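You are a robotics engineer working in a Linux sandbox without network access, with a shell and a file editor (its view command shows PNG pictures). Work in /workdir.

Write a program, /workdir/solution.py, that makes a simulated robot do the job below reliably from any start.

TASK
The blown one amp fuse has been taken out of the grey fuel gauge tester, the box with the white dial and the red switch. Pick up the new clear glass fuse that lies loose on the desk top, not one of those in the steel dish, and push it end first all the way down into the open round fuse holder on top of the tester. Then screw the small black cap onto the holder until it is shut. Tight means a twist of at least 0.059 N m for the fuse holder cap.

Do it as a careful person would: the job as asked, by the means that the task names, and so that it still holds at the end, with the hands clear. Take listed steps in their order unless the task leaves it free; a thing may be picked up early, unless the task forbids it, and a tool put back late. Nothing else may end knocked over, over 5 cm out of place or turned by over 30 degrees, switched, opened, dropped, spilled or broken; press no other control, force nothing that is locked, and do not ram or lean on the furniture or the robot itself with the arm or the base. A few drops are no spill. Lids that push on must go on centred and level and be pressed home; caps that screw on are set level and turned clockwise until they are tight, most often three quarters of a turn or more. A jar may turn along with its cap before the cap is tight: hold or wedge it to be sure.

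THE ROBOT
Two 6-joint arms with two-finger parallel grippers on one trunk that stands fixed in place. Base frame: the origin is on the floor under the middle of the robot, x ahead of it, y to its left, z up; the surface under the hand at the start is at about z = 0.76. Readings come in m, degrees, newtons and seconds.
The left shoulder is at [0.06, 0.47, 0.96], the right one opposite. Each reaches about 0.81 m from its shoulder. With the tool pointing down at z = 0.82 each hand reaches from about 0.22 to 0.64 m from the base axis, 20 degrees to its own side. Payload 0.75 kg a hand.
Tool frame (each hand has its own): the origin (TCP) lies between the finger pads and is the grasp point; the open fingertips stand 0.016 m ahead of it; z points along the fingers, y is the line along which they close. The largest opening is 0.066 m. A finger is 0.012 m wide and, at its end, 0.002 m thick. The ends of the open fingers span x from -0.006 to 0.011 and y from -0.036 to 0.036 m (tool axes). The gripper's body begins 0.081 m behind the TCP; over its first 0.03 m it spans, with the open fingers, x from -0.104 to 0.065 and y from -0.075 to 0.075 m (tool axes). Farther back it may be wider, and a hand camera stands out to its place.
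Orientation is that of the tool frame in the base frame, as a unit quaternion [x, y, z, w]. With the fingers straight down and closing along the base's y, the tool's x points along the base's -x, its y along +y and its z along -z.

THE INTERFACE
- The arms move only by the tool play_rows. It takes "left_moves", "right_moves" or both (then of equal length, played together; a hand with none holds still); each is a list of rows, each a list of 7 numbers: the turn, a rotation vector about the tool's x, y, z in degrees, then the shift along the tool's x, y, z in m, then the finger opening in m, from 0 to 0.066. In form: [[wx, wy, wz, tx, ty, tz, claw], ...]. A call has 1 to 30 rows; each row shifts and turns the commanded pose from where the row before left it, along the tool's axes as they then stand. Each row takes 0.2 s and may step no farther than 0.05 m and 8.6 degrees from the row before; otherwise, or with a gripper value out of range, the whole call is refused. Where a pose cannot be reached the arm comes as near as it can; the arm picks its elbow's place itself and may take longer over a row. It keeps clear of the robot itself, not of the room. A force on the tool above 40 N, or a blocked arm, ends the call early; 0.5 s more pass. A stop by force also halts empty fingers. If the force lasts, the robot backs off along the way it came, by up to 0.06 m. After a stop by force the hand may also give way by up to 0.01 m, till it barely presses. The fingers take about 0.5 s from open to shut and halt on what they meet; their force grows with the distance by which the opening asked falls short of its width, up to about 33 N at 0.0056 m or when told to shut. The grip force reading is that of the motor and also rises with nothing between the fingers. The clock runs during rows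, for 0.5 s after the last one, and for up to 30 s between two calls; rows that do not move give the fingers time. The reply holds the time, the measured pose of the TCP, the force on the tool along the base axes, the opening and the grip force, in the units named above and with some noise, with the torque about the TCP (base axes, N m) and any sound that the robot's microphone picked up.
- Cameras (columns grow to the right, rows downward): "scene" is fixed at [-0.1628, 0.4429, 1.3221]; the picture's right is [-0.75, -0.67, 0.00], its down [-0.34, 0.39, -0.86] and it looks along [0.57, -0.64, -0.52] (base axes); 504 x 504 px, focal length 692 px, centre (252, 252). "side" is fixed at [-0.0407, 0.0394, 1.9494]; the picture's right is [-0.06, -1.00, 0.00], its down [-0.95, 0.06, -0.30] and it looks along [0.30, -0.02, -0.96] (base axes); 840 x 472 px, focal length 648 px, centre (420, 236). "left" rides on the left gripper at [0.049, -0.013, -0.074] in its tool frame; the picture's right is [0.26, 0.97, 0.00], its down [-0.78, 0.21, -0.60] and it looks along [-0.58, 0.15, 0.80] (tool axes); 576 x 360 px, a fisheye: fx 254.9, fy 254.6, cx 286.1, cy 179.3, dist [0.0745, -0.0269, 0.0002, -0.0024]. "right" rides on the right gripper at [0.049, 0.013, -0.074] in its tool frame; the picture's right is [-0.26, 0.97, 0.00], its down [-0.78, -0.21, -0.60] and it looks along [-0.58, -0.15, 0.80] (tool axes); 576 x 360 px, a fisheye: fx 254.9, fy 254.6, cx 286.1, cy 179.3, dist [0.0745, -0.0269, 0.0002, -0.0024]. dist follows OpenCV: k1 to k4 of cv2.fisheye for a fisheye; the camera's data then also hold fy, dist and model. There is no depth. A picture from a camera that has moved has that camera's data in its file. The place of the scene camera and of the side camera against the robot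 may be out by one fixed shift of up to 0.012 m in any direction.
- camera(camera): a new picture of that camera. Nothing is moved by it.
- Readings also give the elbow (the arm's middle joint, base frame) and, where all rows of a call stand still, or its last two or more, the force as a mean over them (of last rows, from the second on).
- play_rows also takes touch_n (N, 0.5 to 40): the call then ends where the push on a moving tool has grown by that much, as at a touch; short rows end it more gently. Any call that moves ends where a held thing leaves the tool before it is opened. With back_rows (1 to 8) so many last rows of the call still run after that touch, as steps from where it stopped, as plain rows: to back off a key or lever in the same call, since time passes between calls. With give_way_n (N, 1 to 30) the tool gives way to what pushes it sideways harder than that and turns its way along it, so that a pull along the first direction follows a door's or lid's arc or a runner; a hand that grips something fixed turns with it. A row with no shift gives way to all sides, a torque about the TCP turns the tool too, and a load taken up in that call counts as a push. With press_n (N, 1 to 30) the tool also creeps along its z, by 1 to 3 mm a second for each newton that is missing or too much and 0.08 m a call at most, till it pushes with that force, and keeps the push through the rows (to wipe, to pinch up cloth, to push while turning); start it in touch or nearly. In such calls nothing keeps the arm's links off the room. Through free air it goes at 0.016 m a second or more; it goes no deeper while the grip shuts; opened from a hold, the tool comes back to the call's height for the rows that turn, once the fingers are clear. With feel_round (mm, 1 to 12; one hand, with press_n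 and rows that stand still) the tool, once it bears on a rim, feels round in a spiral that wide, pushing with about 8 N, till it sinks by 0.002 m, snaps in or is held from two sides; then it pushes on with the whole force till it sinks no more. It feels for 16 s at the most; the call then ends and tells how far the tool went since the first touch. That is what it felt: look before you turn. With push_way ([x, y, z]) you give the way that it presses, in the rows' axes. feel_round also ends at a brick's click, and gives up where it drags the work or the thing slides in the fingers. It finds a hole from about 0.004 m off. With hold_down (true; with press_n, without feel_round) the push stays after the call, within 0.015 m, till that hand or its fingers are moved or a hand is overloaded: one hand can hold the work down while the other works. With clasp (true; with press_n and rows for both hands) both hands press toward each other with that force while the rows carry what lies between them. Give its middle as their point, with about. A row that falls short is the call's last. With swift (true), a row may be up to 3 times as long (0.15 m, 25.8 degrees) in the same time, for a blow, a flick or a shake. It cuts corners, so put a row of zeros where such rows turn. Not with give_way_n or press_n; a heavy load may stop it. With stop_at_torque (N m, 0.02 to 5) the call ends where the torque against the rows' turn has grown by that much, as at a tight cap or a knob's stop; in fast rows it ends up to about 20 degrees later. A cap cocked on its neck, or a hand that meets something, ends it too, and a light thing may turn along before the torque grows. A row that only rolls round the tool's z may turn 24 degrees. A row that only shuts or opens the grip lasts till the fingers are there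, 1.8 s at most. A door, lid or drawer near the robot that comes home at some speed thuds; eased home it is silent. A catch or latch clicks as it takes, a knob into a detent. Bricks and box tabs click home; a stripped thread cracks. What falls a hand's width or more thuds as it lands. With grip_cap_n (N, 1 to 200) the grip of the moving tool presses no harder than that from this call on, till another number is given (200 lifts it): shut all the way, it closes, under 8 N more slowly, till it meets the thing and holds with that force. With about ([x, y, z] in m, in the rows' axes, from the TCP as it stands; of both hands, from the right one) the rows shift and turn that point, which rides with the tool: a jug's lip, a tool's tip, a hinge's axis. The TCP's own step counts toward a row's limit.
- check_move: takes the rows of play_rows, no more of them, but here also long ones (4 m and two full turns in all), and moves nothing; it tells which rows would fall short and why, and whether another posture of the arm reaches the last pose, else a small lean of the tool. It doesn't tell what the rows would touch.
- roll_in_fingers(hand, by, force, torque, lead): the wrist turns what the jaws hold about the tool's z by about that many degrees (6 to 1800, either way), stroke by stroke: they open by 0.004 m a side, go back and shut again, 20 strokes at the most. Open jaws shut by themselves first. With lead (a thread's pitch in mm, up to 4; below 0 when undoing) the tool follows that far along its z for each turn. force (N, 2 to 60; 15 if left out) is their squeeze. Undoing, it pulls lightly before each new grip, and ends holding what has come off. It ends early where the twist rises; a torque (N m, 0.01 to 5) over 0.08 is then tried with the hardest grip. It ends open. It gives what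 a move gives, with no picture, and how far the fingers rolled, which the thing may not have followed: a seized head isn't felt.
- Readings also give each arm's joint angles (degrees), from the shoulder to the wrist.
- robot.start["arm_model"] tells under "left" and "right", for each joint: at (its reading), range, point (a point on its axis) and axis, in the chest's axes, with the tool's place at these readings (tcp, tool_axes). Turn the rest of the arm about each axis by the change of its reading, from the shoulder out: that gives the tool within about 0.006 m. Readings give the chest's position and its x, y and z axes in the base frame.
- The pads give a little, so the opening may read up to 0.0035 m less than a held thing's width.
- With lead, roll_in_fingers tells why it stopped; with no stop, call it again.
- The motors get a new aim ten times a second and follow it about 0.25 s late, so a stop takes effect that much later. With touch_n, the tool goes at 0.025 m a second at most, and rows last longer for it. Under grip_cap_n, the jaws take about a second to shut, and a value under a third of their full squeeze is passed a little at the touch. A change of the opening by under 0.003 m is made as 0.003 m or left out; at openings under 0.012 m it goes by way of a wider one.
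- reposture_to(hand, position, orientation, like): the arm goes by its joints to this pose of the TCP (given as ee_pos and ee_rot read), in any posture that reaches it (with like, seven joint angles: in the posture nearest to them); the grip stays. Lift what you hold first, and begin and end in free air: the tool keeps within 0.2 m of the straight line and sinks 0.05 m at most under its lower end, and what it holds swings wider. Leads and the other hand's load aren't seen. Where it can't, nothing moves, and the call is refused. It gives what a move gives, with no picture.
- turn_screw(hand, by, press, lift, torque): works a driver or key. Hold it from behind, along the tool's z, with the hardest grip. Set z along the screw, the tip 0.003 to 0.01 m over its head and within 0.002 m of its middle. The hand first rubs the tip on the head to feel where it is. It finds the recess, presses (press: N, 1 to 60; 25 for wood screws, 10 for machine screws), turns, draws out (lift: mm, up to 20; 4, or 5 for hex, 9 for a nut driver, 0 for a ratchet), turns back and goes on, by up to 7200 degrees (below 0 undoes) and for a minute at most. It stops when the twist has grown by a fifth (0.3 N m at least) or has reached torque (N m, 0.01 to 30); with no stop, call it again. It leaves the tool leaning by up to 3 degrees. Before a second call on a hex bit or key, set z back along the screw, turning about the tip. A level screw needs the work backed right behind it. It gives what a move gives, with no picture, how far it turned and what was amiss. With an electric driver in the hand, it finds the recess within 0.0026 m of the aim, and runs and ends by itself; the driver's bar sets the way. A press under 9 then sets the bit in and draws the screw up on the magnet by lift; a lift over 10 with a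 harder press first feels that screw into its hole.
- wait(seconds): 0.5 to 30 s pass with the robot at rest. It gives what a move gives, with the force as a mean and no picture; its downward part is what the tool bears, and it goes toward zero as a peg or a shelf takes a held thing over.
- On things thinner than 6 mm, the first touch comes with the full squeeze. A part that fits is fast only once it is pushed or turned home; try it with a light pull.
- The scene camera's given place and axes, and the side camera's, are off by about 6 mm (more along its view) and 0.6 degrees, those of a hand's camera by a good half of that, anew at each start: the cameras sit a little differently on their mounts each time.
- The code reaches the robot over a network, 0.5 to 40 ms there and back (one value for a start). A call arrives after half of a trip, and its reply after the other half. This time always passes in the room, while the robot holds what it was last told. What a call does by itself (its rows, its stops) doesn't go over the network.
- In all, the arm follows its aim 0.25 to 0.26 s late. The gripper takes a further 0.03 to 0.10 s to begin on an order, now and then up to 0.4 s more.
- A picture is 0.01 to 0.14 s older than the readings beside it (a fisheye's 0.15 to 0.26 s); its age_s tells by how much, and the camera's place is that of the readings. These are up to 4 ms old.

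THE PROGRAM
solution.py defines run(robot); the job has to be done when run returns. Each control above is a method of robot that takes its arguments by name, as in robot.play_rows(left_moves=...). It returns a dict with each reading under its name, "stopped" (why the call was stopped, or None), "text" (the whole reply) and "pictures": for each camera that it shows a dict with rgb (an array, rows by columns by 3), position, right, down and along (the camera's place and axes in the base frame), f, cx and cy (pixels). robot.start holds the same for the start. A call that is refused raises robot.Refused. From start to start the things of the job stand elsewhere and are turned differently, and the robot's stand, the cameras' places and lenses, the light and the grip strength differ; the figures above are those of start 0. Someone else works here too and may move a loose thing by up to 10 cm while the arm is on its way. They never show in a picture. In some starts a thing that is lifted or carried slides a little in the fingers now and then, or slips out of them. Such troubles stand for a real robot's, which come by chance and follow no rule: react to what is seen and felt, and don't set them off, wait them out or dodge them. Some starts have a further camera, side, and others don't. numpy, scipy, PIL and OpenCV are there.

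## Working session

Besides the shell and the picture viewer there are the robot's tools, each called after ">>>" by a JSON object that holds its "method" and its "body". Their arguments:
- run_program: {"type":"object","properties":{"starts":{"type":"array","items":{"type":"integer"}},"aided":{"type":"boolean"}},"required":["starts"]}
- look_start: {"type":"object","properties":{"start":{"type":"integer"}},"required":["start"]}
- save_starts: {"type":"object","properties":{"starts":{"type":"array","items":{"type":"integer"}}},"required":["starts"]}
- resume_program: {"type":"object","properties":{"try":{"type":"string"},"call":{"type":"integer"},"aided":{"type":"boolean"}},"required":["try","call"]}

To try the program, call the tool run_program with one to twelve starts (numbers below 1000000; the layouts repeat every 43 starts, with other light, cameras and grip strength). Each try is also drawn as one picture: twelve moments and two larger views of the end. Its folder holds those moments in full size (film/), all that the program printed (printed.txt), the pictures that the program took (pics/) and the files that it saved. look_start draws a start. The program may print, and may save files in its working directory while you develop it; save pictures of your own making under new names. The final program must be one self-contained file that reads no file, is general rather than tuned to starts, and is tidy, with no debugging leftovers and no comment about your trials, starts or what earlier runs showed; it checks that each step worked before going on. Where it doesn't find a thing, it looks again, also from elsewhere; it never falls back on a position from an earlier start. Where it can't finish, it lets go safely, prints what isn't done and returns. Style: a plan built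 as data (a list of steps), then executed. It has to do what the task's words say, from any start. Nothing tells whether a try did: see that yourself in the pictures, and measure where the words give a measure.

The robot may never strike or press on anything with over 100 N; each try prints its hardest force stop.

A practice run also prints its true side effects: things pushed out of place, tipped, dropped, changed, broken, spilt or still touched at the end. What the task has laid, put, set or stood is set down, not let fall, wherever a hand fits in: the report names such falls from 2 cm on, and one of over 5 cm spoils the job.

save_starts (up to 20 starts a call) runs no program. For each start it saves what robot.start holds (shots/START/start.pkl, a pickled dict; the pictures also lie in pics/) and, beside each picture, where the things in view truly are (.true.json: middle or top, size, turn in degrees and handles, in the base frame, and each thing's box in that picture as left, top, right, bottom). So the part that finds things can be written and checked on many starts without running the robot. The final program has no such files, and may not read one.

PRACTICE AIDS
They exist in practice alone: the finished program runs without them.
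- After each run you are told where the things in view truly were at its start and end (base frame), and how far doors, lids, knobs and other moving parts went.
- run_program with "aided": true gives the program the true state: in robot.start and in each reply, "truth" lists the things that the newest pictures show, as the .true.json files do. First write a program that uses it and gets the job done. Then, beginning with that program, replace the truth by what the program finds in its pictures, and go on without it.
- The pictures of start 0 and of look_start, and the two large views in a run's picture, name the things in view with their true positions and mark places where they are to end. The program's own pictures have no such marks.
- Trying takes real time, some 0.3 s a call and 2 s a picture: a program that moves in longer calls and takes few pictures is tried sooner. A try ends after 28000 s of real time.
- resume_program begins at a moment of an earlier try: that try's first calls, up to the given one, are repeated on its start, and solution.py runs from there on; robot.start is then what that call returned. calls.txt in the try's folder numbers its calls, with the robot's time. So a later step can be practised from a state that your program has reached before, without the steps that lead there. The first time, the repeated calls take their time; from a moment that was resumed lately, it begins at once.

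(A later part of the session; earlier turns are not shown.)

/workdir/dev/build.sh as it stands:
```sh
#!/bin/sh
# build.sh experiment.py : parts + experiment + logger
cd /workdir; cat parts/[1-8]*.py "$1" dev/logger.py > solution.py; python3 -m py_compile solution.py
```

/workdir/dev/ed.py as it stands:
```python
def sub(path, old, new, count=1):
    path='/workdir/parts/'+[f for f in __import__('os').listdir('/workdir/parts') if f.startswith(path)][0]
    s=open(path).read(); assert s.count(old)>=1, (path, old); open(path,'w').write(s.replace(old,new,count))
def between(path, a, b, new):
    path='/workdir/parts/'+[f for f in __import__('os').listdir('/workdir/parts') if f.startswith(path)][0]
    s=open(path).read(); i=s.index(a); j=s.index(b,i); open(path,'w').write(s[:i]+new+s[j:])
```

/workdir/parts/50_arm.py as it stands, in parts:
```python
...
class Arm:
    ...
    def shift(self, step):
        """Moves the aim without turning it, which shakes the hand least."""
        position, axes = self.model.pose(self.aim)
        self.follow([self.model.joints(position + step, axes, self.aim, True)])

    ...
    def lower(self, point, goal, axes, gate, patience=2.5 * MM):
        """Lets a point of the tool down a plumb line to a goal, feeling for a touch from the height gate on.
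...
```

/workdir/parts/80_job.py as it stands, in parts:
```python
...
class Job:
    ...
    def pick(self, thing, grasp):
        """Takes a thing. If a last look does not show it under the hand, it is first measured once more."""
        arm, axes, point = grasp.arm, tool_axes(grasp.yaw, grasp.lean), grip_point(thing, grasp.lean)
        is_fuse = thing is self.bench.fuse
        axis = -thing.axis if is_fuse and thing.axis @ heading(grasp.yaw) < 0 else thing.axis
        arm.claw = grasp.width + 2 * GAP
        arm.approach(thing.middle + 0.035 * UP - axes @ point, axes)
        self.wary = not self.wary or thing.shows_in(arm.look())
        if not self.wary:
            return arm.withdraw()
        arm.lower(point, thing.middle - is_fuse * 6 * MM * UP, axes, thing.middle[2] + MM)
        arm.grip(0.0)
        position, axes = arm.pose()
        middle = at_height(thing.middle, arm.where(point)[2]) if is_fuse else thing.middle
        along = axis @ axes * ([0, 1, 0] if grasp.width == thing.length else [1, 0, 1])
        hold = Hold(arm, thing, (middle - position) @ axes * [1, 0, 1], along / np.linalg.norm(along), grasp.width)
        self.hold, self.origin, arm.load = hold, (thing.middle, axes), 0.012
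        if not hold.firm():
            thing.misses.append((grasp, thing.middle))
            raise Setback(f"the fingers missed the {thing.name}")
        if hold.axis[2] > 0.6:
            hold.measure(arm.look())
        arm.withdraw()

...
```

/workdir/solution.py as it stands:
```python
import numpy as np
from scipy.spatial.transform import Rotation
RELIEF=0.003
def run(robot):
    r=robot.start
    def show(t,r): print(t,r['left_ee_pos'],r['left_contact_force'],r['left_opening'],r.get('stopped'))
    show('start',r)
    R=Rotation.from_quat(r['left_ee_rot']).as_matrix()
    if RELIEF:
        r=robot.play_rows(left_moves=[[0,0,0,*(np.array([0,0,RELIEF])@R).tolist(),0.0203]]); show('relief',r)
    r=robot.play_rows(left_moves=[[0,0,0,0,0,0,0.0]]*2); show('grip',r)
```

>>> {"method": "resume_program", "body": {"try": "040_start199", "call": 189, "aided": true}}

```text
start 199: the program ran to its end; ended at 232 s after 2 calls; force stops 0; side effects: fusea is still touched; picture: runs/042_start199/film.png
truly, at the start (base frame, m): one amp fuse middle [0.37, -0.06, 0.763], turned -90.0 degrees; tester fuse holder top [0.433, 0.184, 0.794], turned 63.0 degrees; fuel gauge tester middle [0.385, 0.151, 0.795], turned 63.0 degrees; tester switch middle [0.415, 0.148, 0.814], turned to -10.0 degrees (shut -10.0, open 10.0); fuel gauge needle middle [0.373, 0.103, 0.812], turned to -0.0 degrees (shut 0.0, open 100.0); tester battery middle [0.326, 0.129, 0.796], turned 63.0 degrees; fuse holder cap middle [0.44, -0.08, 0.77], turned -90.0 degrees; test probe middle [0.514, 0.262, 0.768], turned 108.0 degrees; test probe middle [0.54, 0.253, 0.768], turned 104.0 degrees; black lead plug middle [0.61, 0.302, 0.797], turned -70.0 degrees; red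 lead plug middle [0.628, 0.27, 0.797], turned -70.0 degrees; smoked five amp fuse middle [0.61, -0.088, 0.767], turned -90.0 degrees; five amp fuse middle [0.61, -0.064, 0.767], turned -85.0 degrees; fuse dish middle [0.61, -0.065, 0.77], turned -90.0 degrees; fifteen amp fuse middle [0.614, -0.076, 0.767], turned -95.0 degrees; multimeter dial middle [0.663, 0.305, 0.801], turned to 0.0 degrees (shut 0.0, open 135.0)
truly, at the end (base frame, m): one amp fuse middle [0.358, -0.026, 0.763], turned 74.0 degrees; tester fuse holder top [0.433, 0.184, 0.794], turned 63.0 degrees; fuel gauge tester middle [0.385, 0.151, 0.795], turned 63.0 degrees; fuse holder cap middle [0.44, -0.08, 0.77], turned -90.0 degrees; fuel gauge needle middle [0.373, 0.103, 0.812], turned to -0.0 degrees (shut 0.0, open 100.0); tester battery middle [0.326, 0.129, 0.796], turned 63.0 degrees; tester switch middle [0.415, 0.148, 0.814], turned to -10.0 degrees (shut -10.0, open 10.0); five amp fuse middle [0.61, -0.064, 0.767], turned -85.0 degrees; fuse dish middle [0.61, -0.065, 0.77], turned -90.0 degrees; smoked five amp fuse middle [0.61, -0.088, 0.767], turned -90.0 degrees; fifteen amp fuse middle [0.614, -0.076, 0.767], turned -95.0 degrees; smoked one amp fuse middle [0.635, -0.07, 0.767], turned 0.0 degrees; test probe middle [0.514, 0.262, 0.768], turned 108.0 degrees; test probe middle [0.54, 0.253, 0.768], turned 104.0 degrees; soldering iron middle [0.721, -0.23, 0.8], turned 0.0 degrees; red lead plug middle [0.628, 0.27, 0.797], turned -70.0 degrees
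truly, parts that move: tester switch turns from -10 (shut) to 10 (open) degrees: -10 at the start, -10 to -10 on the way, -10 at the end; fuel gauge needle turns from 0 (shut) to 100 (open) degrees: -0 at the start, -0 to -0 on the way, -0 at the end; multimeter dial turns from 0 (shut) to 135 (open) degrees: 0 at the start, 0 to 0 on the way, 0 at the end
start [0.3652, 0.0046, 0.7722] [-4.1, 7.4, 11.9] 0.0209 None
relief [0.3652, 0.0045, 0.7721] [-4.2, 5.5, 8.3] 0.0209 None
grip [0.3661, 0.0056, 0.7721] [-3.5, 5.5, 8.7] 0.005 None
```

```bash
cd /workdir && cat > /tmp/e.py <<'E'
exec(open('dev/ed.py').read())
sub('80','''        arm.lower(point, thing.middle - is_fuse * 6 * MM * UP, axes, thing.middle[2] + MM)
''','''        if not arm.lower(point, thing.middle - is_fuse * 6 * MM * UP, axes, thing.middle[2] + MM):
            arm.shift(3 * MM * UP)  # eases the push, so that the fingertips slide on the desk
''')
E
python3 /tmp/e.py && dev/build.sh /dev/null && echo ok
```

```text
ok
```

>>> {"method": "run_program", "body": {"starts": [223,242,217,225,226,231,237,221,229,244], "aided": true}}

```text
start 223: the program ran to its end; ended at 461 s after 410 calls; force stops 0; side effects: none; picture: runs/043_start223/film.png
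truly, at the start (base frame, m): one amp fuse middle [0.37, -0.06, 0.763], turned -90.0 degrees; tester fuse holder top [0.35, 0.022, 0.794], turned -111.0 degrees; fuel gauge tester middle [0.395, 0.06, 0.795], turned -111.0 degrees; tester switch middle [0.364, 0.06, 0.814], turned to -10.0 degrees (shut -10.0, open 10.0); fuel gauge needle middle [0.401, 0.109, 0.812], turned to -0.0 degrees (shut 0.0, open 100.0); tester battery middle [0.45, 0.087, 0.796], turned -111.0 degrees; fuse holder cap middle [0.44, -0.08, 0.77], turned -90.0 degrees; test probe middle [0.514, 0.262, 0.768], turned 108.0 degrees; test probe middle [0.54, 0.253, 0.768], turned 104.0 degrees
truly, at the end (base frame, m): one amp fuse middle [0.351, 0.02, 0.81], turned 8.0 degrees; tester fuse holder top [0.351, 0.02, 0.794], turned -110.0 degrees; fuel gauge tester middle [0.395, 0.059, 0.795], turned -110.0 degrees; fuel gauge needle middle [0.401, 0.108, 0.812], turned to 0.0 degrees (shut 0.0, open 100.0); test probe middle [0.514, 0.262, 0.768], turned 108.0 degrees; tester switch middle [0.364, 0.058, 0.814], turned to -10.0 degrees (shut -10.0, open 10.0); test probe middle [0.54, 0.253, 0.768], turned 104.0 degrees; fuse holder cap middle [0.351, 0.02, 0.821], turned 107.0 degrees; tester battery middle [0.451, 0.087, 0.796], turned -110.0 degrees; shop rag middle [0.558, -0.571, 0.771], its own corners [[0.585, -0.567, 0.761], [0.653, -0.624, 0.761], [0.55, -0.617, 0.771], [0.49, -0.55, 0.761]], 52% lying open
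truly, parts that move: tester switch turns from -10 (shut) to 10 (open) degrees: -10 at the start, -10 to -10 on the way, -10 at the end; fuel gauge needle turns from 0 (shut) to 100 (open) degrees: -0 at the start, -0 to -0 on the way, 0 at the end; monitor power key slides from 0 (shut) to 1 (open) mm: -0 at the start, -0 to -0 on the way, -0 at the end
conf r 1 0.382,-0.069; pick fuse r m1.04 y268 l0; put 0.27,0.03; conf l 1 0.252,0.036; pick fuse l m0.87 y256 l45; try; press 16.2; conf r 1 0.451,-0.091; pick cap r m0.94 y30 l15; try slid -0.0; press 2.3; the cap is tight: after 210 degrees the twist has risen by 0.21 N m

start 242: the program ran to its end; ended at 544 s after 500 calls; force stops 0; side effects: none; picture: runs/043_start242/film.png
truly, at the start (base frame, m): one amp fuse middle [0.37, -0.06, 0.763], turned -90.0 degrees; tester fuse holder top [0.433, 0.184, 0.794], turned 63.0 degrees; fuel gauge tester middle [0.385, 0.151, 0.795], turned 63.0 degrees; fuse holder cap middle [0.44, -0.08, 0.77], turned -90.0 degrees; tester switch middle [0.415, 0.148, 0.814], turned to -10.0 degrees (shut -10.0, open 10.0); fuel gauge needle middle [0.373, 0.103, 0.812], turned to -0.0 degrees (shut 0.0, open 100.0); tester battery middle [0.326, 0.129, 0.796], turned 63.0 degrees; test probe middle [0.514, 0.262, 0.768], turned 108.0 degrees; test probe middle [0.54, 0.253, 0.768], turned 104.0 degrees; smoked five amp fuse middle [0.61, -0.088, 0.767], turned -90.0 degrees; five amp fuse middle [0.61, -0.064, 0.767], turned -85.0 degrees; fuse dish middle [0.61, -0.065, 0.77], turned -90.0 degrees; fifteen amp fuse middle [0.614, -0.076, 0.767], turned -95.0 degrees; black lead plug middle [0.61, 0.302, 0.797], turned -70.0 degrees; red lead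 plug middle [0.628, 0.27, 0.797], turned -70.0 degrees; smoked one amp fuse middle [0.635, -0.07, 0.767], turned 0.0 degrees
truly, at the end (base frame, m): one amp fuse middle [0.437, 0.183, 0.81], turned -56.0 degrees; tester fuse holder top [0.437, 0.183, 0.794], turned 62.0 degrees; fuel gauge tester middle [0.388, 0.15, 0.795], turned 62.0 degrees; fuse holder cap middle [0.437, 0.183, 0.821], turned 133.0 degrees; tester switch middle [0.418, 0.147, 0.814], turned to -10.0 degrees (shut -10.0, open 10.0); tester battery middle [0.329, 0.13, 0.796], turned 62.0 degrees; test probe middle [0.514, 0.262, 0.768], turned 108.0 degrees; fuel gauge needle middle [0.376, 0.102, 0.812], turned to 0.0 degrees (shut 0.0, open 100.0); test probe middle [0.54, 0.253, 0.768], turned 104.0 degrees; black lead plug middle [0.61, 0.302, 0.797], turned -70.0 degrees; shop rag middle [0.558, -0.571, 0.771], its own corners [[0.585, -0.567, 0.761], [0.653, -0.624, 0.761], [0.55, -0.617, 0.771], [0.49, -0.55, 0.761]], 52% lying open
truly, parts that move: tester switch turns from -10 (shut) to 10 (open) degrees: -10 at the start, -10 to -10 on the way, -10 at the end; fuel gauge needle turns from 0 (shut) to 100 (open) degrees: -0 at the start, -0 to -0 on the way, 0 at the end; soldering iron power key slides from 0 (shut) to 1 (open) mm: -0 at the start, -0 to -0 on the way, -0 at the end; monitor power key slides from 0 (shut) to 1 (open) mm: -0 at the start, -0 to -0 on the way, -0 at the end; multimeter dial turns from 0 (shut) to 135 (open) degrees: 0 at the start, 0 to 0 on the way, 0 at the end
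conf r 1 0.366,-0.054; pick fuse r m1.04 y270 l0; put 0.34,-0.02; conf l 1 0.373,-0.011; pick fuse l m0.91 y347 l45; try slid 0.0; press 16.8; conf r 1 0.436,-0.073; pick cap r m0.94 y60 l15; put 0.38,-0.00; conf l 1 0.414,0.012; pick cap l m0.81 y300 l15; try; press 2.4; the cap is tight: after 200 degrees the twist has risen by 0.20 N m

start 217: the program ran to its end; ended at 372 s after 333 calls; force stops 0; side effects: none; picture: runs/043_start217/film.png
truly, at the start (base frame, m): one amp fuse middle [0.37, -0.11, 0.763], turned -90.0 degrees; tester fuse holder top [0.321, 0.052, 0.794], turned 179.0 degrees; fuel gauge tester middle [0.373, 0.023, 0.795], turned 179.0 degrees; tester switch middle [0.362, 0.052, 0.814], turned to -10.0 degrees (shut -10.0, open 10.0); fuel gauge needle middle [0.421, 0.034, 0.812], turned to -0.0 degrees (shut 0.0, open 100.0); tester battery middle [0.418, -0.019, 0.796], turned 179.0 degrees; fuse holder cap middle [0.44, -0.13, 0.77], turned -90.0 degrees; test probe middle [0.514, 0.212, 0.768], turned 108.0 degrees; test probe middle [0.539, 0.203, 0.768], turned 104.0 degrees; black lead plug middle [0.61, 0.252, 0.797], turned -70.0 degrees; red lead plug middle [0.628, 0.22, 0.797], turned -70.0 degrees; smoked five amp fuse middle [0.61, -0.138, 0.767], turned -90.0 degrees; fifteen amp fuse middle [0.614, -0.126, 0.767], turned -95.0 degrees; five amp fuse middle [0.61, -0.114, 0.767], turned -85.0 degrees; fuse dish middle [0.61, -0.115, 0.77], turned -90.0 degrees; multimeter dial middle [0.663, 0.255, 0.801], turned to 0.0 degrees (shut 0.0, open 135.0)
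truly, at the end (base frame, m): one amp fuse middle [0.322, 0.051, 0.81], turned -146.0 degrees; tester fuse holder top [0.321, 0.051, 0.794], turned 180.0 degrees; fuel gauge tester middle [0.373, 0.022, 0.795], turned 180.0 degrees; fuse holder cap middle [0.321, 0.051, 0.821], turned 130.0 degrees; tester switch middle [0.362, 0.051, 0.814], turned to -10.0 degrees (shut -10.0, open 10.0); test probe middle [0.514, 0.212, 0.768], turned 108.0 degrees; test probe middle [0.539, 0.203, 0.768], turned 104.0 degrees
truly, parts that move: tester switch turns from -10 (shut) to 10 (open) degrees: -10 at the start, -10 to -10 on the way, -10 at the end; fuel gauge needle turns from 0 (shut) to 100 (open) degrees: -0 at the start, -0 to -0 on the way, 0 at the end; multimeter dial turns from 0 (shut) to 135 (open) degrees: 0 at the start, 0 to 0 on the way, 0 at the end; soldering iron power key slides from 0 (shut) to 1 (open) mm: -0 at the start, -0 to -0 on the way, -0 at the end; monitor power key slides from 0 (shut) to 1 (open) mm: -0 at the start, -0 to -0 on the way, -0 at the end
conf r 1 0.376,-0.114; pick fuse r m0.92 y-2 l45; try slid 0.0; press 15.5; conf r 1 0.446,-0.134; pick cap r m0.94 y30 l15; try slid 0.0; press 2.5; the cap is tight: after 180 degrees the twist has risen by 0.17 N m

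start 225: the program ran to its end; ended at 474 s after 434 calls; force stops 0; side effects: none; picture: runs/043_start225/film.png
truly, at the start (base frame, m): one amp fuse middle [0.42, -0.06, 0.763], turned -90.0 degrees; tester fuse holder top [0.408, 0.092, 0.794], turned 88.0 degrees; fuel gauge tester middle [0.378, 0.041, 0.795], turned 88.0 degrees; tester switch middle [0.406, 0.052, 0.814], turned to -10.0 degrees (shut -10.0, open 10.0); fuel gauge needle middle [0.387, -0.007, 0.812], turned to -0.0 degrees (shut 0.0, open 100.0); tester battery middle [0.333, -0.002, 0.796], turned 88.0 degrees; fuse holder cap middle [0.49, -0.08, 0.77], turned -90.0 degrees; test probe middle [0.564, 0.262, 0.768], turned 108.0 degrees; test probe middle [0.59, 0.253, 0.768], turned 104.0 degrees; red lead plug middle [0.678, 0.27, 0.797], turned -70.0 degrees; black lead plug middle [0.66, 0.302, 0.797], turned -70.0 degrees; five amp fuse middle [0.66, -0.064, 0.767], turned -85.0 degrees; fuse dish middle [0.66, -0.065, 0.77], turned -90.0 degrees; smoked five amp fuse middle [0.66, -0.088, 0.767], turned -90.0 degrees; fifteen amp fuse middle [0.664, -0.076, 0.767], turned -95.0 degrees; smoked one amp fuse middle [0.685, -0.07, 0.767], turned 0.0 degrees
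truly, at the end (base frame, m): one amp fuse middle [0.411, 0.093, 0.81], turned -27.0 degrees; tester fuse holder top [0.411, 0.092, 0.794], turned 87.0 degrees; fuel gauge tester middle [0.379, 0.042, 0.795], turned 87.0 degrees; fuse holder cap middle [0.411, 0.092, 0.821], turned 118.0 degrees; test probe middle [0.564, 0.262, 0.768], turned 108.0 degrees; tester switch middle [0.408, 0.052, 0.814], turned to -10.0 degrees (shut -10.0, open 10.0)
truly, parts that move: tester switch turns from -10 (shut) to 10 (open) degrees: -10 at the start, -10 to -10 on the way, -10 at the end; fuel gauge needle turns from 0 (shut) to 100 (open) degrees: -0 at the start, -0 to -0 on the way, 0 at the end; monitor power key slides from 0 (shut) to 1 (open) mm: -0 at the start, -0 to -0 on the way, -0 at the end; soldering iron power key slides from 0 (shut) to 1 (open) mm: -0 at the start, -0 to -0 on the way, -0 at the end
conf r 1 0.420,-0.057; pick fuse r m0.91 y91 l15; put 0.41,-0.10; conf r 1 0.415,-0.098; pick fuse r m0.77 y89 l45; try; press 16.9; conf r 1 0.491,-0.075; pick cap r m0.55 y0 l30; try; press 9.2; press 1.8; the cap is tight: after 205 degrees the twist has risen by 0.18 N m

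start 226: the program ran to its end; ended at 449 s after 407 calls; force stops 0; side effects: none; picture: runs/043_start226/film.png
truly, at the start (base frame, m): one amp fuse middle [0.37, -0.11, 0.763], turned -90.0 degrees; tester fuse holder top [0.342, 0.052, 0.794], turned 92.0 degrees; fuel gauge tester middle [0.315, 0.0, 0.795], turned 92.0 degrees; tester switch middle [0.343, 0.012, 0.814], turned to -10.0 degrees (shut -10.0, open 10.0); fuel gauge needle middle [0.327, -0.048, 0.812], turned to -0.0 degrees (shut 0.0, open 100.0); fuse holder cap middle [0.44, -0.13, 0.77], turned -90.0 degrees; tester battery middle [0.273, -0.047, 0.796], turned 92.0 degrees; smoked five amp fuse middle [0.61, -0.138, 0.767], turned -90.0 degrees; test probe middle [0.514, 0.212, 0.768], turned 108.0 degrees; five amp fuse middle [0.61, -0.114, 0.767], turned -85.0 degrees; fuse dish middle [0.61, -0.115, 0.77], turned -90.0 degrees; fifteen amp fuse middle [0.614, -0.126, 0.767], turned -95.0 degrees; test probe middle [0.539, 0.203, 0.768], turned 104.0 degrees; smoked one amp fuse middle [0.635, -0.12, 0.767], turned 0.0 degrees; red lead plug middle [0.628, 0.22, 0.797], turned -70.0 degrees; black lead plug middle [0.61, 0.252, 0.797], turned -70.0 degrees
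truly, at the end (base frame, m): one amp fuse middle [0.344, 0.053, 0.81], turned -149.0 degrees; tester fuse holder top [0.343, 0.053, 0.794], turned 91.0 degrees; fuel gauge tester middle [0.316, 0.0, 0.795], turned 91.0 degrees; fuse holder cap middle [0.343, 0.053, 0.821], turned 60.0 degrees; test probe middle [0.514, 0.212, 0.768], turned 108.0 degrees; test probe middle [0.539, 0.203, 0.768], turned 104.0 degrees; tester switch middle [0.344, 0.012, 0.814], turned to -10.0 degrees (shut -10.0, open 10.0)
truly, parts that move: tester switch turns from -10 (shut) to 10 (open) degrees: -10 at the start, -10 to -10 on the way, -10 at the end; fuel gauge needle turns from 0 (shut) to 100 (open) degrees: -0 at the start, -0 to -0 on the way, 0 at the end; monitor power key slides from 0 (shut) to 1 (open) mm: -0 at the start, -0 to -0 on the way, -0 at the end; soldering iron power key slides from 0 (shut) to 1 (open) mm: -0 at the start, -0 to -0 on the way, -0 at the end
conf r 1 0.364,-0.104; pick fuse r m1.05 y271 l0; put 0.38,-0.12; conf r 1 0.383,-0.116; pick fuse r m0.91 y90 l45; try; press 17.7; conf r 1 0.434,-0.123; pick cap r m0.94 y60 l15; try slid 0.0; press 1.8; the cap is tight: after 215 degrees the twist has risen by 0.26 N m

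start 231: the program ran to its end; ended at 6405 s after 4182 calls; force stops 0; side effects: none; picture: runs/043_start231/film.png
truly, at the start (base frame, m): one amp fuse middle [0.37, -0.11, 0.763], turned -90.0 degrees; tester fuse holder top [0.454, -0.024, 0.794], turned -81.0 degrees; fuel gauge tester middle [0.473, 0.032, 0.795], turned -81.0 degrees; fuel gauge needle middle [0.455, 0.077, 0.812], turned to -0.0 degrees (shut 0.0, open 100.0); tester switch middle [0.447, 0.016, 0.814], turned to -10.0 degrees (shut -10.0, open 10.0); tester battery middle [0.508, 0.083, 0.796], turned -81.0 degrees; test probe middle [0.514, 0.212, 0.768], turned 108.0 degrees; fuse holder cap middle [0.44, -0.13, 0.77], turned -90.0 degrees; test probe middle [0.539, 0.203, 0.768], turned 104.0 degrees; red lead plug middle [0.628, 0.22, 0.797], turned -70.0 degrees; black lead plug middle [0.61, 0.252, 0.797], turned -70.0 degrees; five amp fuse middle [0.61, -0.114, 0.767], turned -85.0 degrees; fuse dish middle [0.61, -0.115, 0.77], turned -90.0 degrees; multimeter dial middle [0.663, 0.255, 0.801], turned to 0.0 degrees (shut 0.0, open 135.0); fifteen amp fuse middle [0.614, -0.126, 0.767], turned -95.0 degrees; smoked five amp fuse middle [0.61, -0.138, 0.767], turned -90.0 degrees
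truly, at the end (base frame, m): tester fuse holder top [0.452, -0.025, 0.794], turned -81.0 degrees; fuel gauge tester middle [0.472, 0.031, 0.795], turned -81.0 degrees; test probe middle [0.514, 0.212, 0.768], turned 108.0 degrees
truly, parts that move: fuel gauge needle turns from 0 (shut) to 100 (open) degrees: -0 at the start, -0 to -0 on the way, 0 at the end; tester switch turns from -10 (shut) to 10 (open) degrees: -10 at the start, -10 to -10 on the way, -10 at the end; multimeter dial turns from 0 (shut) to 135 (open) degrees: 0 at the start, 0 to 0 on the way, 0 at the end; monitor power key slides from 0 (shut) to 1 (open) mm: -0 at the start, -0 to -0 on the way, -0 at the end; soldering iron power key slides from 0 (shut) to 1 (open) mm: -0 at the start, -0 to -0 on the way, -0 at the end; monitor screen turns from -4 (shut) to 14 (open) degrees: 0 at the start, 0 to 0 on the way, 0 at the end; caliper slider slides from 0 (shut) to 150 (open) mm: 0 at the start, 0 to 0 on the way, 0 at the end; keyboard tray slides from 0 (shut) to 280 (open) mm: 0 at the start, 0 to 0 on the way, 0 at the end
cap; conf l 0 0.488,0.165; SEARCH cap; conf r 0 0.225,-0.186; SEARCH cap; conf r 0 0.294,-0.205; SEARCH cap; conf r 0 0.606,-0.074; SEARCH cap; conf l 0 0.191,0.063; SEARCH cap; conf l 0 0.392,0.123; SEARCH cap; conf r 0 0.293,0.023; SEARCH cap; conf r 0 0.660,-0.358; SEARCH cap; conf l 0 0.630,0.222; SEARCH cap; conf r 0 0.334,-0.175; SEARCH cap; conf r 0 0.627,-0.302; SEARCH cap; trouble, trying to put the cap over the fuse: the cap cannot be reached
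conf l 0 0.510,0.191; SEARCH cap; conf r 0 0.432,-0.136; SEARCH cap; conf l 0 0.487,0.165; SEARCH cap; conf r 0 0.312,-0.205; SEARCH cap; conf r 0 0.211,-0.186; SEARCH cap; conf r 0 0.660,-0.358; SEARCH cap; conf l 0 0.630,0.221; SEARCH cap; conf l 0 0.496,0.138; SEARCH cap; conf l 0 0.464,0.341; SEARCH cap; conf r 0 0.617,-0.063; SEARCH cap; conf r 0 0.545,-0.056; SEARCH cap; conf l 0 0.191,0.065; SEARCH cap; trouble, trying to put the cap over the fuse: the cap cannot be reached
conf l 0 0.216,0.120; SEARCH cap; conf l 0 0.504,0.165; SEARCH cap; conf r 0 0.225,-0.186; SEARCH cap; conf r 0 0.292,-0.206; SEARCH cap; conf l 0 0.210,0.077; SEARCH cap; conf r 0 0.677,-0.359; SEARCH cap; conf l 0 0.628,0.222; SEARCH cap; conf r 0 0.441,-0.039; SEARCH cap; conf r 0 0.627,-0.302; SEARCH cap; conf l 0 0.379,0.124; SEARCH cap; conf r 0 0.736,-0.369; SEARCH cap; conf l 0 0.212,0.177; SEARCH cap; trouble, trying to put the cap over the fuse: the cap cannot be reached
conf r 0 0.622,-0.063; SEARCH cap; conf l 0 0.619,0.338; SEARCH cap; conf l 0 0.526,0.147; SEARCH cap; conf l 0 0.526,0.192; SEARCH cap; conf l 0 0.504,0.165; SEARCH cap; conf r 0 0.365,0.012; SEARCH cap; conf l 0 0.379,0.124; SEARCH cap; conf r 0 0.225,-0.186; SEARCH cap; conf l 0 0.507,0.121; SEARCH cap; conf r 0 0.310,-0.205; SEARCH cap; conf l 0 0.631,0.309; SEARCH cap; conf l 0 0.208,0.064; SEARCH cap; trouble, trying to put the cap over the fuse: the cap cannot be reached
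conf l 0 0.644,0.221; SEARCH cap; conf l 0 0.504,0.165; SEARCH cap; conf l 0 0.510,0.210; SEARCH cap; conf r 0 0.312,-0.205; SEARCH cap; conf l 0 0.509,0.114; SEARCH cap; conf l 0 0.614,0.288; SEARCH cap; conf l 0 0.513,0.035; SEARCH cap; conf l 0 0.395,0.059; SEARCH cap; conf l 0 0.609,0.253; SEARCH cap; conf r 0 0.393,-0.095; SEARCH cap; conf r 0 0.211,-0.186; SEARCH cap; conf l 0 0.625,0.310; SEARCH cap; trouble, trying to put the cap over the fuse: the cap cannot be reached
not done: put the cap over the fuse; set the cap on the holder; screw the cap tight; draw the hands back

start 237: the program ran to its end; ended at 434 s after 411 calls; force stops 0; side effects: none; picture: runs/043_start237/film.png
truly, at the start (base frame, m): one amp fuse middle [0.42, -0.01, 0.763], turned -90.0 degrees; tester fuse holder top [0.453, 0.06, 0.794], turned 3.0 degrees; fuel gauge tester middle [0.4, 0.086, 0.795], turned 3.0 degrees; fuel gauge needle middle [0.352, 0.073, 0.812], turned to -0.0 degrees (shut 0.0, open 100.0); tester switch middle [0.412, 0.058, 0.814], turned to -10.0 degrees (shut -10.0, open 10.0); tester battery middle [0.353, 0.127, 0.796], turned 3.0 degrees; fuse holder cap middle [0.49, -0.03, 0.77], turned -90.0 degrees; smoked five amp fuse middle [0.66, -0.038, 0.767], turned -90.0 degrees; five amp fuse middle [0.66, -0.014, 0.767], turned -85.0 degrees; fifteen amp fuse middle [0.664, -0.026, 0.767], turned -95.0 degrees; fuse dish middle [0.66, -0.015, 0.77], turned -90.0 degrees
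truly, at the end (base frame, m): one amp fuse middle [0.453, 0.06, 0.81], turned -92.0 degrees; tester fuse holder top [0.453, 0.06, 0.794], turned 3.0 degrees; fuel gauge tester middle [0.4, 0.086, 0.795], turned 3.0 degrees; tester battery middle [0.353, 0.127, 0.796], turned 3.0 degrees; fuel gauge needle middle [0.353, 0.073, 0.812], turned to 0.0 degrees (shut 0.0, open 100.0); test probe middle [0.564, 0.312, 0.768], turned 108.0 degrees; tester switch middle [0.413, 0.058, 0.814], turned to -10.0 degrees (shut -10.0, open 10.0)
truly, parts that move: fuel gauge needle turns from 0 (shut) to 100 (open) degrees: -0 at the start, -0 to -0 on the way, 0 at the end; tester switch turns from -10 (shut) to 10 (open) degrees: -10 at the start, -10 to -10 on the way, -10 at the end; monitor power key slides from 0 (shut) to 1 (open) mm: -0 at the start, -0 to -0 on the way, -0 at the end; soldering iron power key slides from 0 (shut) to 1 (open) mm: -0 at the start, -0 to -0 on the way, -0 at the end
conf r 1 0.422,-0.002; pick fuse r m0.60 y91 l15; put 0.41,-0.04; conf r 1 0.412,-0.042; pick fuse r m0.84 y90 l45; try slid -0.0; press -6.1; press 17.4; conf r 1 0.493,-0.021; pick cap r m0.64 y60 l30; try slid 0.0; press 0.3; the cap is tight: after 185 degrees the twist has risen by 0.16 N m

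start 221: the program ran to its end; ended at 387 s after 396 calls; force stops 0; side effects: none; picture: runs/043_start221/film.png
truly, at the start (base frame, m): one amp fuse middle [0.37, -0.11, 0.763], turned -90.0 degrees; tester fuse holder top [0.296, 0.021, 0.794], turned -112.0 degrees; fuel gauge tester middle [0.342, 0.058, 0.795], turned -112.0 degrees; fuel gauge needle middle [0.349, 0.107, 0.812], turned to -0.0 degrees (shut 0.0, open 100.0); tester switch middle [0.311, 0.058, 0.814], turned to -10.0 degrees (shut -10.0, open 10.0); tester battery middle [0.398, 0.084, 0.796], turned -112.0 degrees; fuse holder cap middle [0.44, -0.13, 0.77], turned -90.0 degrees; test probe middle [0.514, 0.212, 0.768], turned 108.0 degrees; test probe middle [0.539, 0.203, 0.768], turned 104.0 degrees; smoked five amp fuse middle [0.61, -0.138, 0.767], turned -90.0 degrees; five amp fuse middle [0.61, -0.114, 0.767], turned -85.0 degrees; keyboard tray middle [0.439, 0.07, 0.648], slid to 0.0 (shut 0.0, open 0.28); fifteen amp fuse middle [0.614, -0.126, 0.767], turned -95.0 degrees; fuse dish middle [0.61, -0.115, 0.77], turned -90.0 degrees; red lead plug middle [0.628, 0.22, 0.797], turned -70.0 degrees; black lead plug middle [0.61, 0.252, 0.797], turned -70.0 degrees
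truly, at the end (base frame, m): one amp fuse middle [0.295, 0.024, 0.81], turned -100.0 degrees; tester fuse holder top [0.295, 0.024, 0.794], turned -113.0 degrees; fuel gauge tester middle [0.342, 0.061, 0.795], turned -113.0 degrees; fuel gauge needle middle [0.35, 0.109, 0.812], turned to -0.0 degrees (shut 0.0, open 100.0); test probe middle [0.514, 0.212, 0.768], turned 108.0 degrees; tester switch middle [0.311, 0.061, 0.814], turned to -10.0 degrees (shut -10.0, open 10.0)
truly, parts that move: fuel gauge needle turns from 0 (shut) to 100 (open) degrees: -0 at the start, -0 to -0 on the way, -0 at the end; tester switch turns from -10 (shut) to 10 (open) degrees: -10 at the start, -10 to -10 on the way, -10 at the end; keyboard tray slides from 0 (shut) to 280 (open) mm: 0 at the start, 0 to 0 on the way, 0 at the end; monitor power key slides from 0 (shut) to 1 (open) mm: -0 at the start, -0 to -0 on the way, -0 at the end; soldering iron power key slides from 0 (shut) to 1 (open) mm: -0 at the start, -0 to -0 on the way, -0 at the end
conf r 1 0.374,-0.112; pick fuse r m0.61 y-0 l45; try slid -0.0; try slid -0.0; try slid -0.0; try slid -0.0; try slid -0.0; press 15.4; conf r 1 0.443,-0.132; pick cap r m1.03 y0 l0; try; press 2.5; the cap is tight: after 185 degrees the twist has risen by 0.16 N m

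start 229: the program ran to its end; ended at 461 s after 417 calls; force stops 0; side effects: none; picture: runs/043_start229/film.png
truly, at the start (base frame, m): one amp fuse middle [0.37, -0.06, 0.763], turned -90.0 degrees; tester fuse holder top [0.382, 0.136, 0.794], turned 83.0 degrees; fuel gauge tester middle [0.348, 0.087, 0.795], turned 83.0 degrees; tester switch middle [0.377, 0.095, 0.814], turned to -10.0 degrees (shut -10.0, open 10.0); fuel gauge needle middle [0.353, 0.038, 0.812], turned to -0.0 degrees (shut 0.0, open 100.0); tester battery middle [0.3, 0.047, 0.796], turned 83.0 degrees; fuse holder cap middle [0.44, -0.08, 0.77], turned -90.0 degrees; smoked five amp fuse middle [0.61, -0.088, 0.767], turned -90.0 degrees; fuse dish middle [0.61, -0.065, 0.77], turned -90.0 degrees; test probe middle [0.514, 0.262, 0.768], turned 108.0 degrees; smoked one amp fuse middle [0.635, -0.07, 0.767], turned 0.0 degrees; test probe middle [0.54, 0.253, 0.768], turned 104.0 degrees
truly, at the end (base frame, m): one amp fuse middle [0.386, 0.134, 0.81], turned -161.0 degrees; tester fuse holder top [0.386, 0.134, 0.794], turned 82.0 degrees; fuel gauge tester middle [0.35, 0.086, 0.795], turned 82.0 degrees; fuse holder cap middle [0.386, 0.134, 0.821], turned 170.0 degrees; tester switch middle [0.38, 0.093, 0.814], turned to -10.0 degrees (shut -10.0, open 10.0); test probe middle [0.514, 0.262, 0.768], turned 108.0 degrees; test probe middle [0.54, 0.253, 0.768], turned 104.0 degrees; tester battery middle [0.301, 0.048, 0.796], turned 82.0 degrees; fuel gauge needle middle [0.354, 0.037, 0.812], turned to 0.0 degrees (shut 0.0, open 100.0); black lead plug middle [0.61, 0.302, 0.797], turned -70.0 degrees
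truly, parts that move: tester switch turns from -10 (shut) to 10 (open) degrees: -10 at the start, -10 to -10 on the way, -10 at the end; fuel gauge needle turns from 0 (shut) to 100 (open) degrees: -0 at the start, -0 to -0 on the way, 0 at the end; multimeter dial turns from 0 (shut) to 135 (open) degrees: 0 at the start, 0 to 0 on the way, 0 at the end; monitor power key slides from 0 (shut) to 1 (open) mm: -0 at the start, -0 to -0 on the way, -0 at the end; soldering iron power key slides from 0 (shut) to 1 (open) mm: -0 at the start, -0 to -0 on the way, -0 at the end
conf r 1 0.359,-0.050; pick fuse r m0.63 y0 l45; try; press -6.1; press 16.2; conf r 1 0.431,-0.069; pick cap r m0.94 y60 l15; put 0.32,-0.02; conf l 1 0.335,-0.027; pick cap l m0.82 y270 l15; try slid -0.0; press 1.2; the cap is tight: after 195 degrees the twist has risen by 0.16 N m

start 244: the program ran to its end; ended at 532 s after 517 calls; force stops 0; side effects: none; picture: runs/043_start244/film.png
truly, at the start (base frame, m): one amp fuse middle [0.37, -0.11, 0.763], turned -90.0 degrees; tester fuse holder top [0.448, 0.059, 0.794], turned 100.0 degrees; fuel gauge tester middle [0.43, 0.003, 0.795], turned 100.0 degrees; tester switch middle [0.456, 0.019, 0.814], turned to -10.0 degrees (shut -10.0, open 10.0); tester battery middle [0.396, -0.049, 0.796], turned 100.0 degrees; fuel gauge needle middle [0.449, -0.042, 0.812], turned to -0.0 degrees (shut 0.0, open 100.0); fuse holder cap middle [0.44, -0.13, 0.77], turned -90.0 degrees; test probe middle [0.514, 0.212, 0.768], turned 108.0 degrees; test probe middle [0.539, 0.203, 0.768], turned 104.0 degrees; red lead plug middle [0.628, 0.22, 0.797], turned -70.0 degrees; black lead plug middle [0.61, 0.252,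 0.797], turned -70.0 degrees; smoked five amp fuse middle [0.61, -0.138, 0.767], turned -90.0 degrees; fifteen amp fuse middle [0.614, -0.126, 0.767], turned -95.0 degrees; five amp fuse middle [0.61, -0.114, 0.767], turned -85.0 degrees; fuse dish middle [0.61, -0.115, 0.77], turned -90.0 degrees; smoked one amp fuse middle [0.635, -0.12, 0.767], turned 0.0 degrees
truly, at the end (base frame, m): one amp fuse middle [0.449, 0.058, 0.81], turned -154.0 degrees; tester fuse holder top [0.449, 0.058, 0.794], turned 99.0 degrees; fuel gauge tester middle [0.429, 0.002, 0.795], turned 99.0 degrees; test probe middle [0.514, 0.212, 0.768], turned 108.0 degrees
truly, parts that move: tester switch turns from -10 (shut) to 10 (open) degrees: -10 at the start, -10 to -10 on the way, -10 at the end; fuel gauge needle turns from 0 (shut) to 100 (open) degrees: -0 at the start, -0 to -0 on the way, 0 at the end; monitor power key slides from 0 (shut) to 1 (open) mm: -0 at the start, -0 to -0 on the way, -0 at the end; soldering iron power key slides from 0 (shut) to 1 (open) mm: -0 at the start, -0 to -0 on the way, -0 at the end; multimeter dial turns from 0 (shut) to 135 (open) degrees: 0 at the start, 0 to 0 on the way, 0 at the end
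conf r 1 0.375,-0.117; pick fuse r m0.77 y-1 l45; try slid -0.0; press 16.9; conf r 1 0.444,-0.137; pick cap r m0.78 y120 l30; try; press 12.7; try; try; try; try; try; press -0.6; the cap is tight: after 185 degrees the twist has risen by 0.22 N m
```

```bash
cd /workdir && head -c 2500 runs/043_start231/printed.txt; echo; ls -la runs/043_start231 | head
```

```text
conf r 1 0.384,-0.108; pick fuse r m0.92 y-1 l45; try slid -0.0; press -7.9; press 14.4; conf r 1 0.453,-0.128; pick cap r m0.89 y0 l15; try slid -0.0; press -0.8; trouble, trying to screw the cap tight: there is no cap on the holder
conf r 0 0.453,-0.128; SEARCH cap; conf l 0 0.487,0.166; SEARCH cap; conf l 0 0.222,0.043; SEARCH cap; conf l 0 0.369,0.022; SEARCH cap; conf r 0 0.227,-0.186; SEARCH cap; conf r 0 0.683,-0.349; SEARCH cap; conf l 0 0.630,0.221; SEARCH cap; conf r 0 0.229,-0.060; SEARCH cap; conf r 0 0.651,-0.290; SEARCH cap; conf l 0 0.516,0.194; SEARCH cap; conf r 0 0.233,-0.085; SEARCH cap; conf l 0 0.500,0.137; SEARCH cap; trouble, trying to put the cap over the fuse: the cap cannot be reached
conf r 0 0.307,-0.207; SEARCH cap; conf l 0 0.487,0.165; SEARCH cap; conf r 0 0.226,-0.186; SEARCH cap; conf l 0 0.268,0.109; SEARCH cap; conf r 0 0.593,-0.076; SEARCH cap; conf r 0 0.262,-0.309; SEARCH cap; conf l 0 0.374,0.126; SEARCH cap; conf r 0 0.677,-0.359; SEARCH cap; conf r 0 0.259,-0.077; SEARCH cap; conf l 0 0.630,0.222; SEARCH cap; conf r 0 0.227,-0.063; SEARCH cap; conf l 0 0.513,0.197; SEARCH cap; trouble, trying to put the cap over the fuse: the cap cannot be reached
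conf r 0 0.230,-0.009; SEARCH cap; conf l 0 0.488,0.165; SEARCH cap; conf r 0 0.225,-0.186; SEARCH cap; conf r 0 0.294,-0.205; SEARCH cap; conf r 0 0.606,-0.074; SEARCH cap; conf l 0 0.191,0.063; SEARCH cap; conf l 0 0.392,0.123; SEARCH cap; conf r 0 0.293,0.023; SEARCH cap; conf r 0 0.660,-0.358; SEARCH cap; conf l 0 0.630,0.222; SEARCH cap; conf r 0 0.334,-0.175; SEARCH cap; conf r 0 0.627,-0.302; SEARCH cap; trouble, trying to put the cap over the fuse: the cap cannot be reached
conf l 0 0.510,0.191; SEARCH cap; conf r 0 0.432,-0.136; SEARCH cap; conf l 0 0.487,0.165; SEARCH cap; conf r 0 0.312,-0.205; SEARCH cap; conf r 0 0.211,-0.186; SEARCH cap; conf r 0 0.660,-0.358; SEARCH cap; conf l 0 0.630,0.221; SEARCH cap; conf l 0 0.496,0.138; SEARCH cap; conf l 0 0.464,0.341; SEARCH cap; conf r 0 0.617,-0.063; SEARCH cap; conf r 0 0.545,-0.056; SEARCH cap; conf l 0 0.191,0.065; SEARCH cap; trouble, trying to put the cap over the fuse: the cap cannot be reached
conf l 0 0.216,0.120; SEARCH cap; conf l 0 0.504,0.165; SEARCH cap; conf r 0 0.225,-0.186; SEARCH cap; conf r 0 0.292,-0.206; SEARCH cap; conf l 0 0.210,0.077; SEARCH cap; conf r 0 0.677,-0.359; SEARCH cap; conf l 0 0.628,0.222; SEARCH cap; conf r 0 0.441,-0.039; SEARCH cap; conf r 0 0.627,-0.302; SEARCH cap; conf l 0 
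total 884612
drwxr-xr-x   4 agent agent      4096 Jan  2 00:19 .
drwxr-xr-x 125 agent agent      4096 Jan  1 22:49 ..
-rw-r--r--   1 agent agent     88732 Jan  1  1970 calls.txt
drwxr-xr-x   2 agent agent      4096 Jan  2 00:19 film
-rw-r--r--   1 agent agent   1085177 Jan  1  1970 film.png
-rw-r--r--   1 agent agent 904472484 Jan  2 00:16 log.pkl
drwxr-xr-x   2 agent agent     86016 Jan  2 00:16 pics
-rw-r--r--   1 agent agent      3737 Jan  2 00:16 printed.txt
-rw-r--r--   1 agent agent     78741 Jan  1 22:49 solution.py
```

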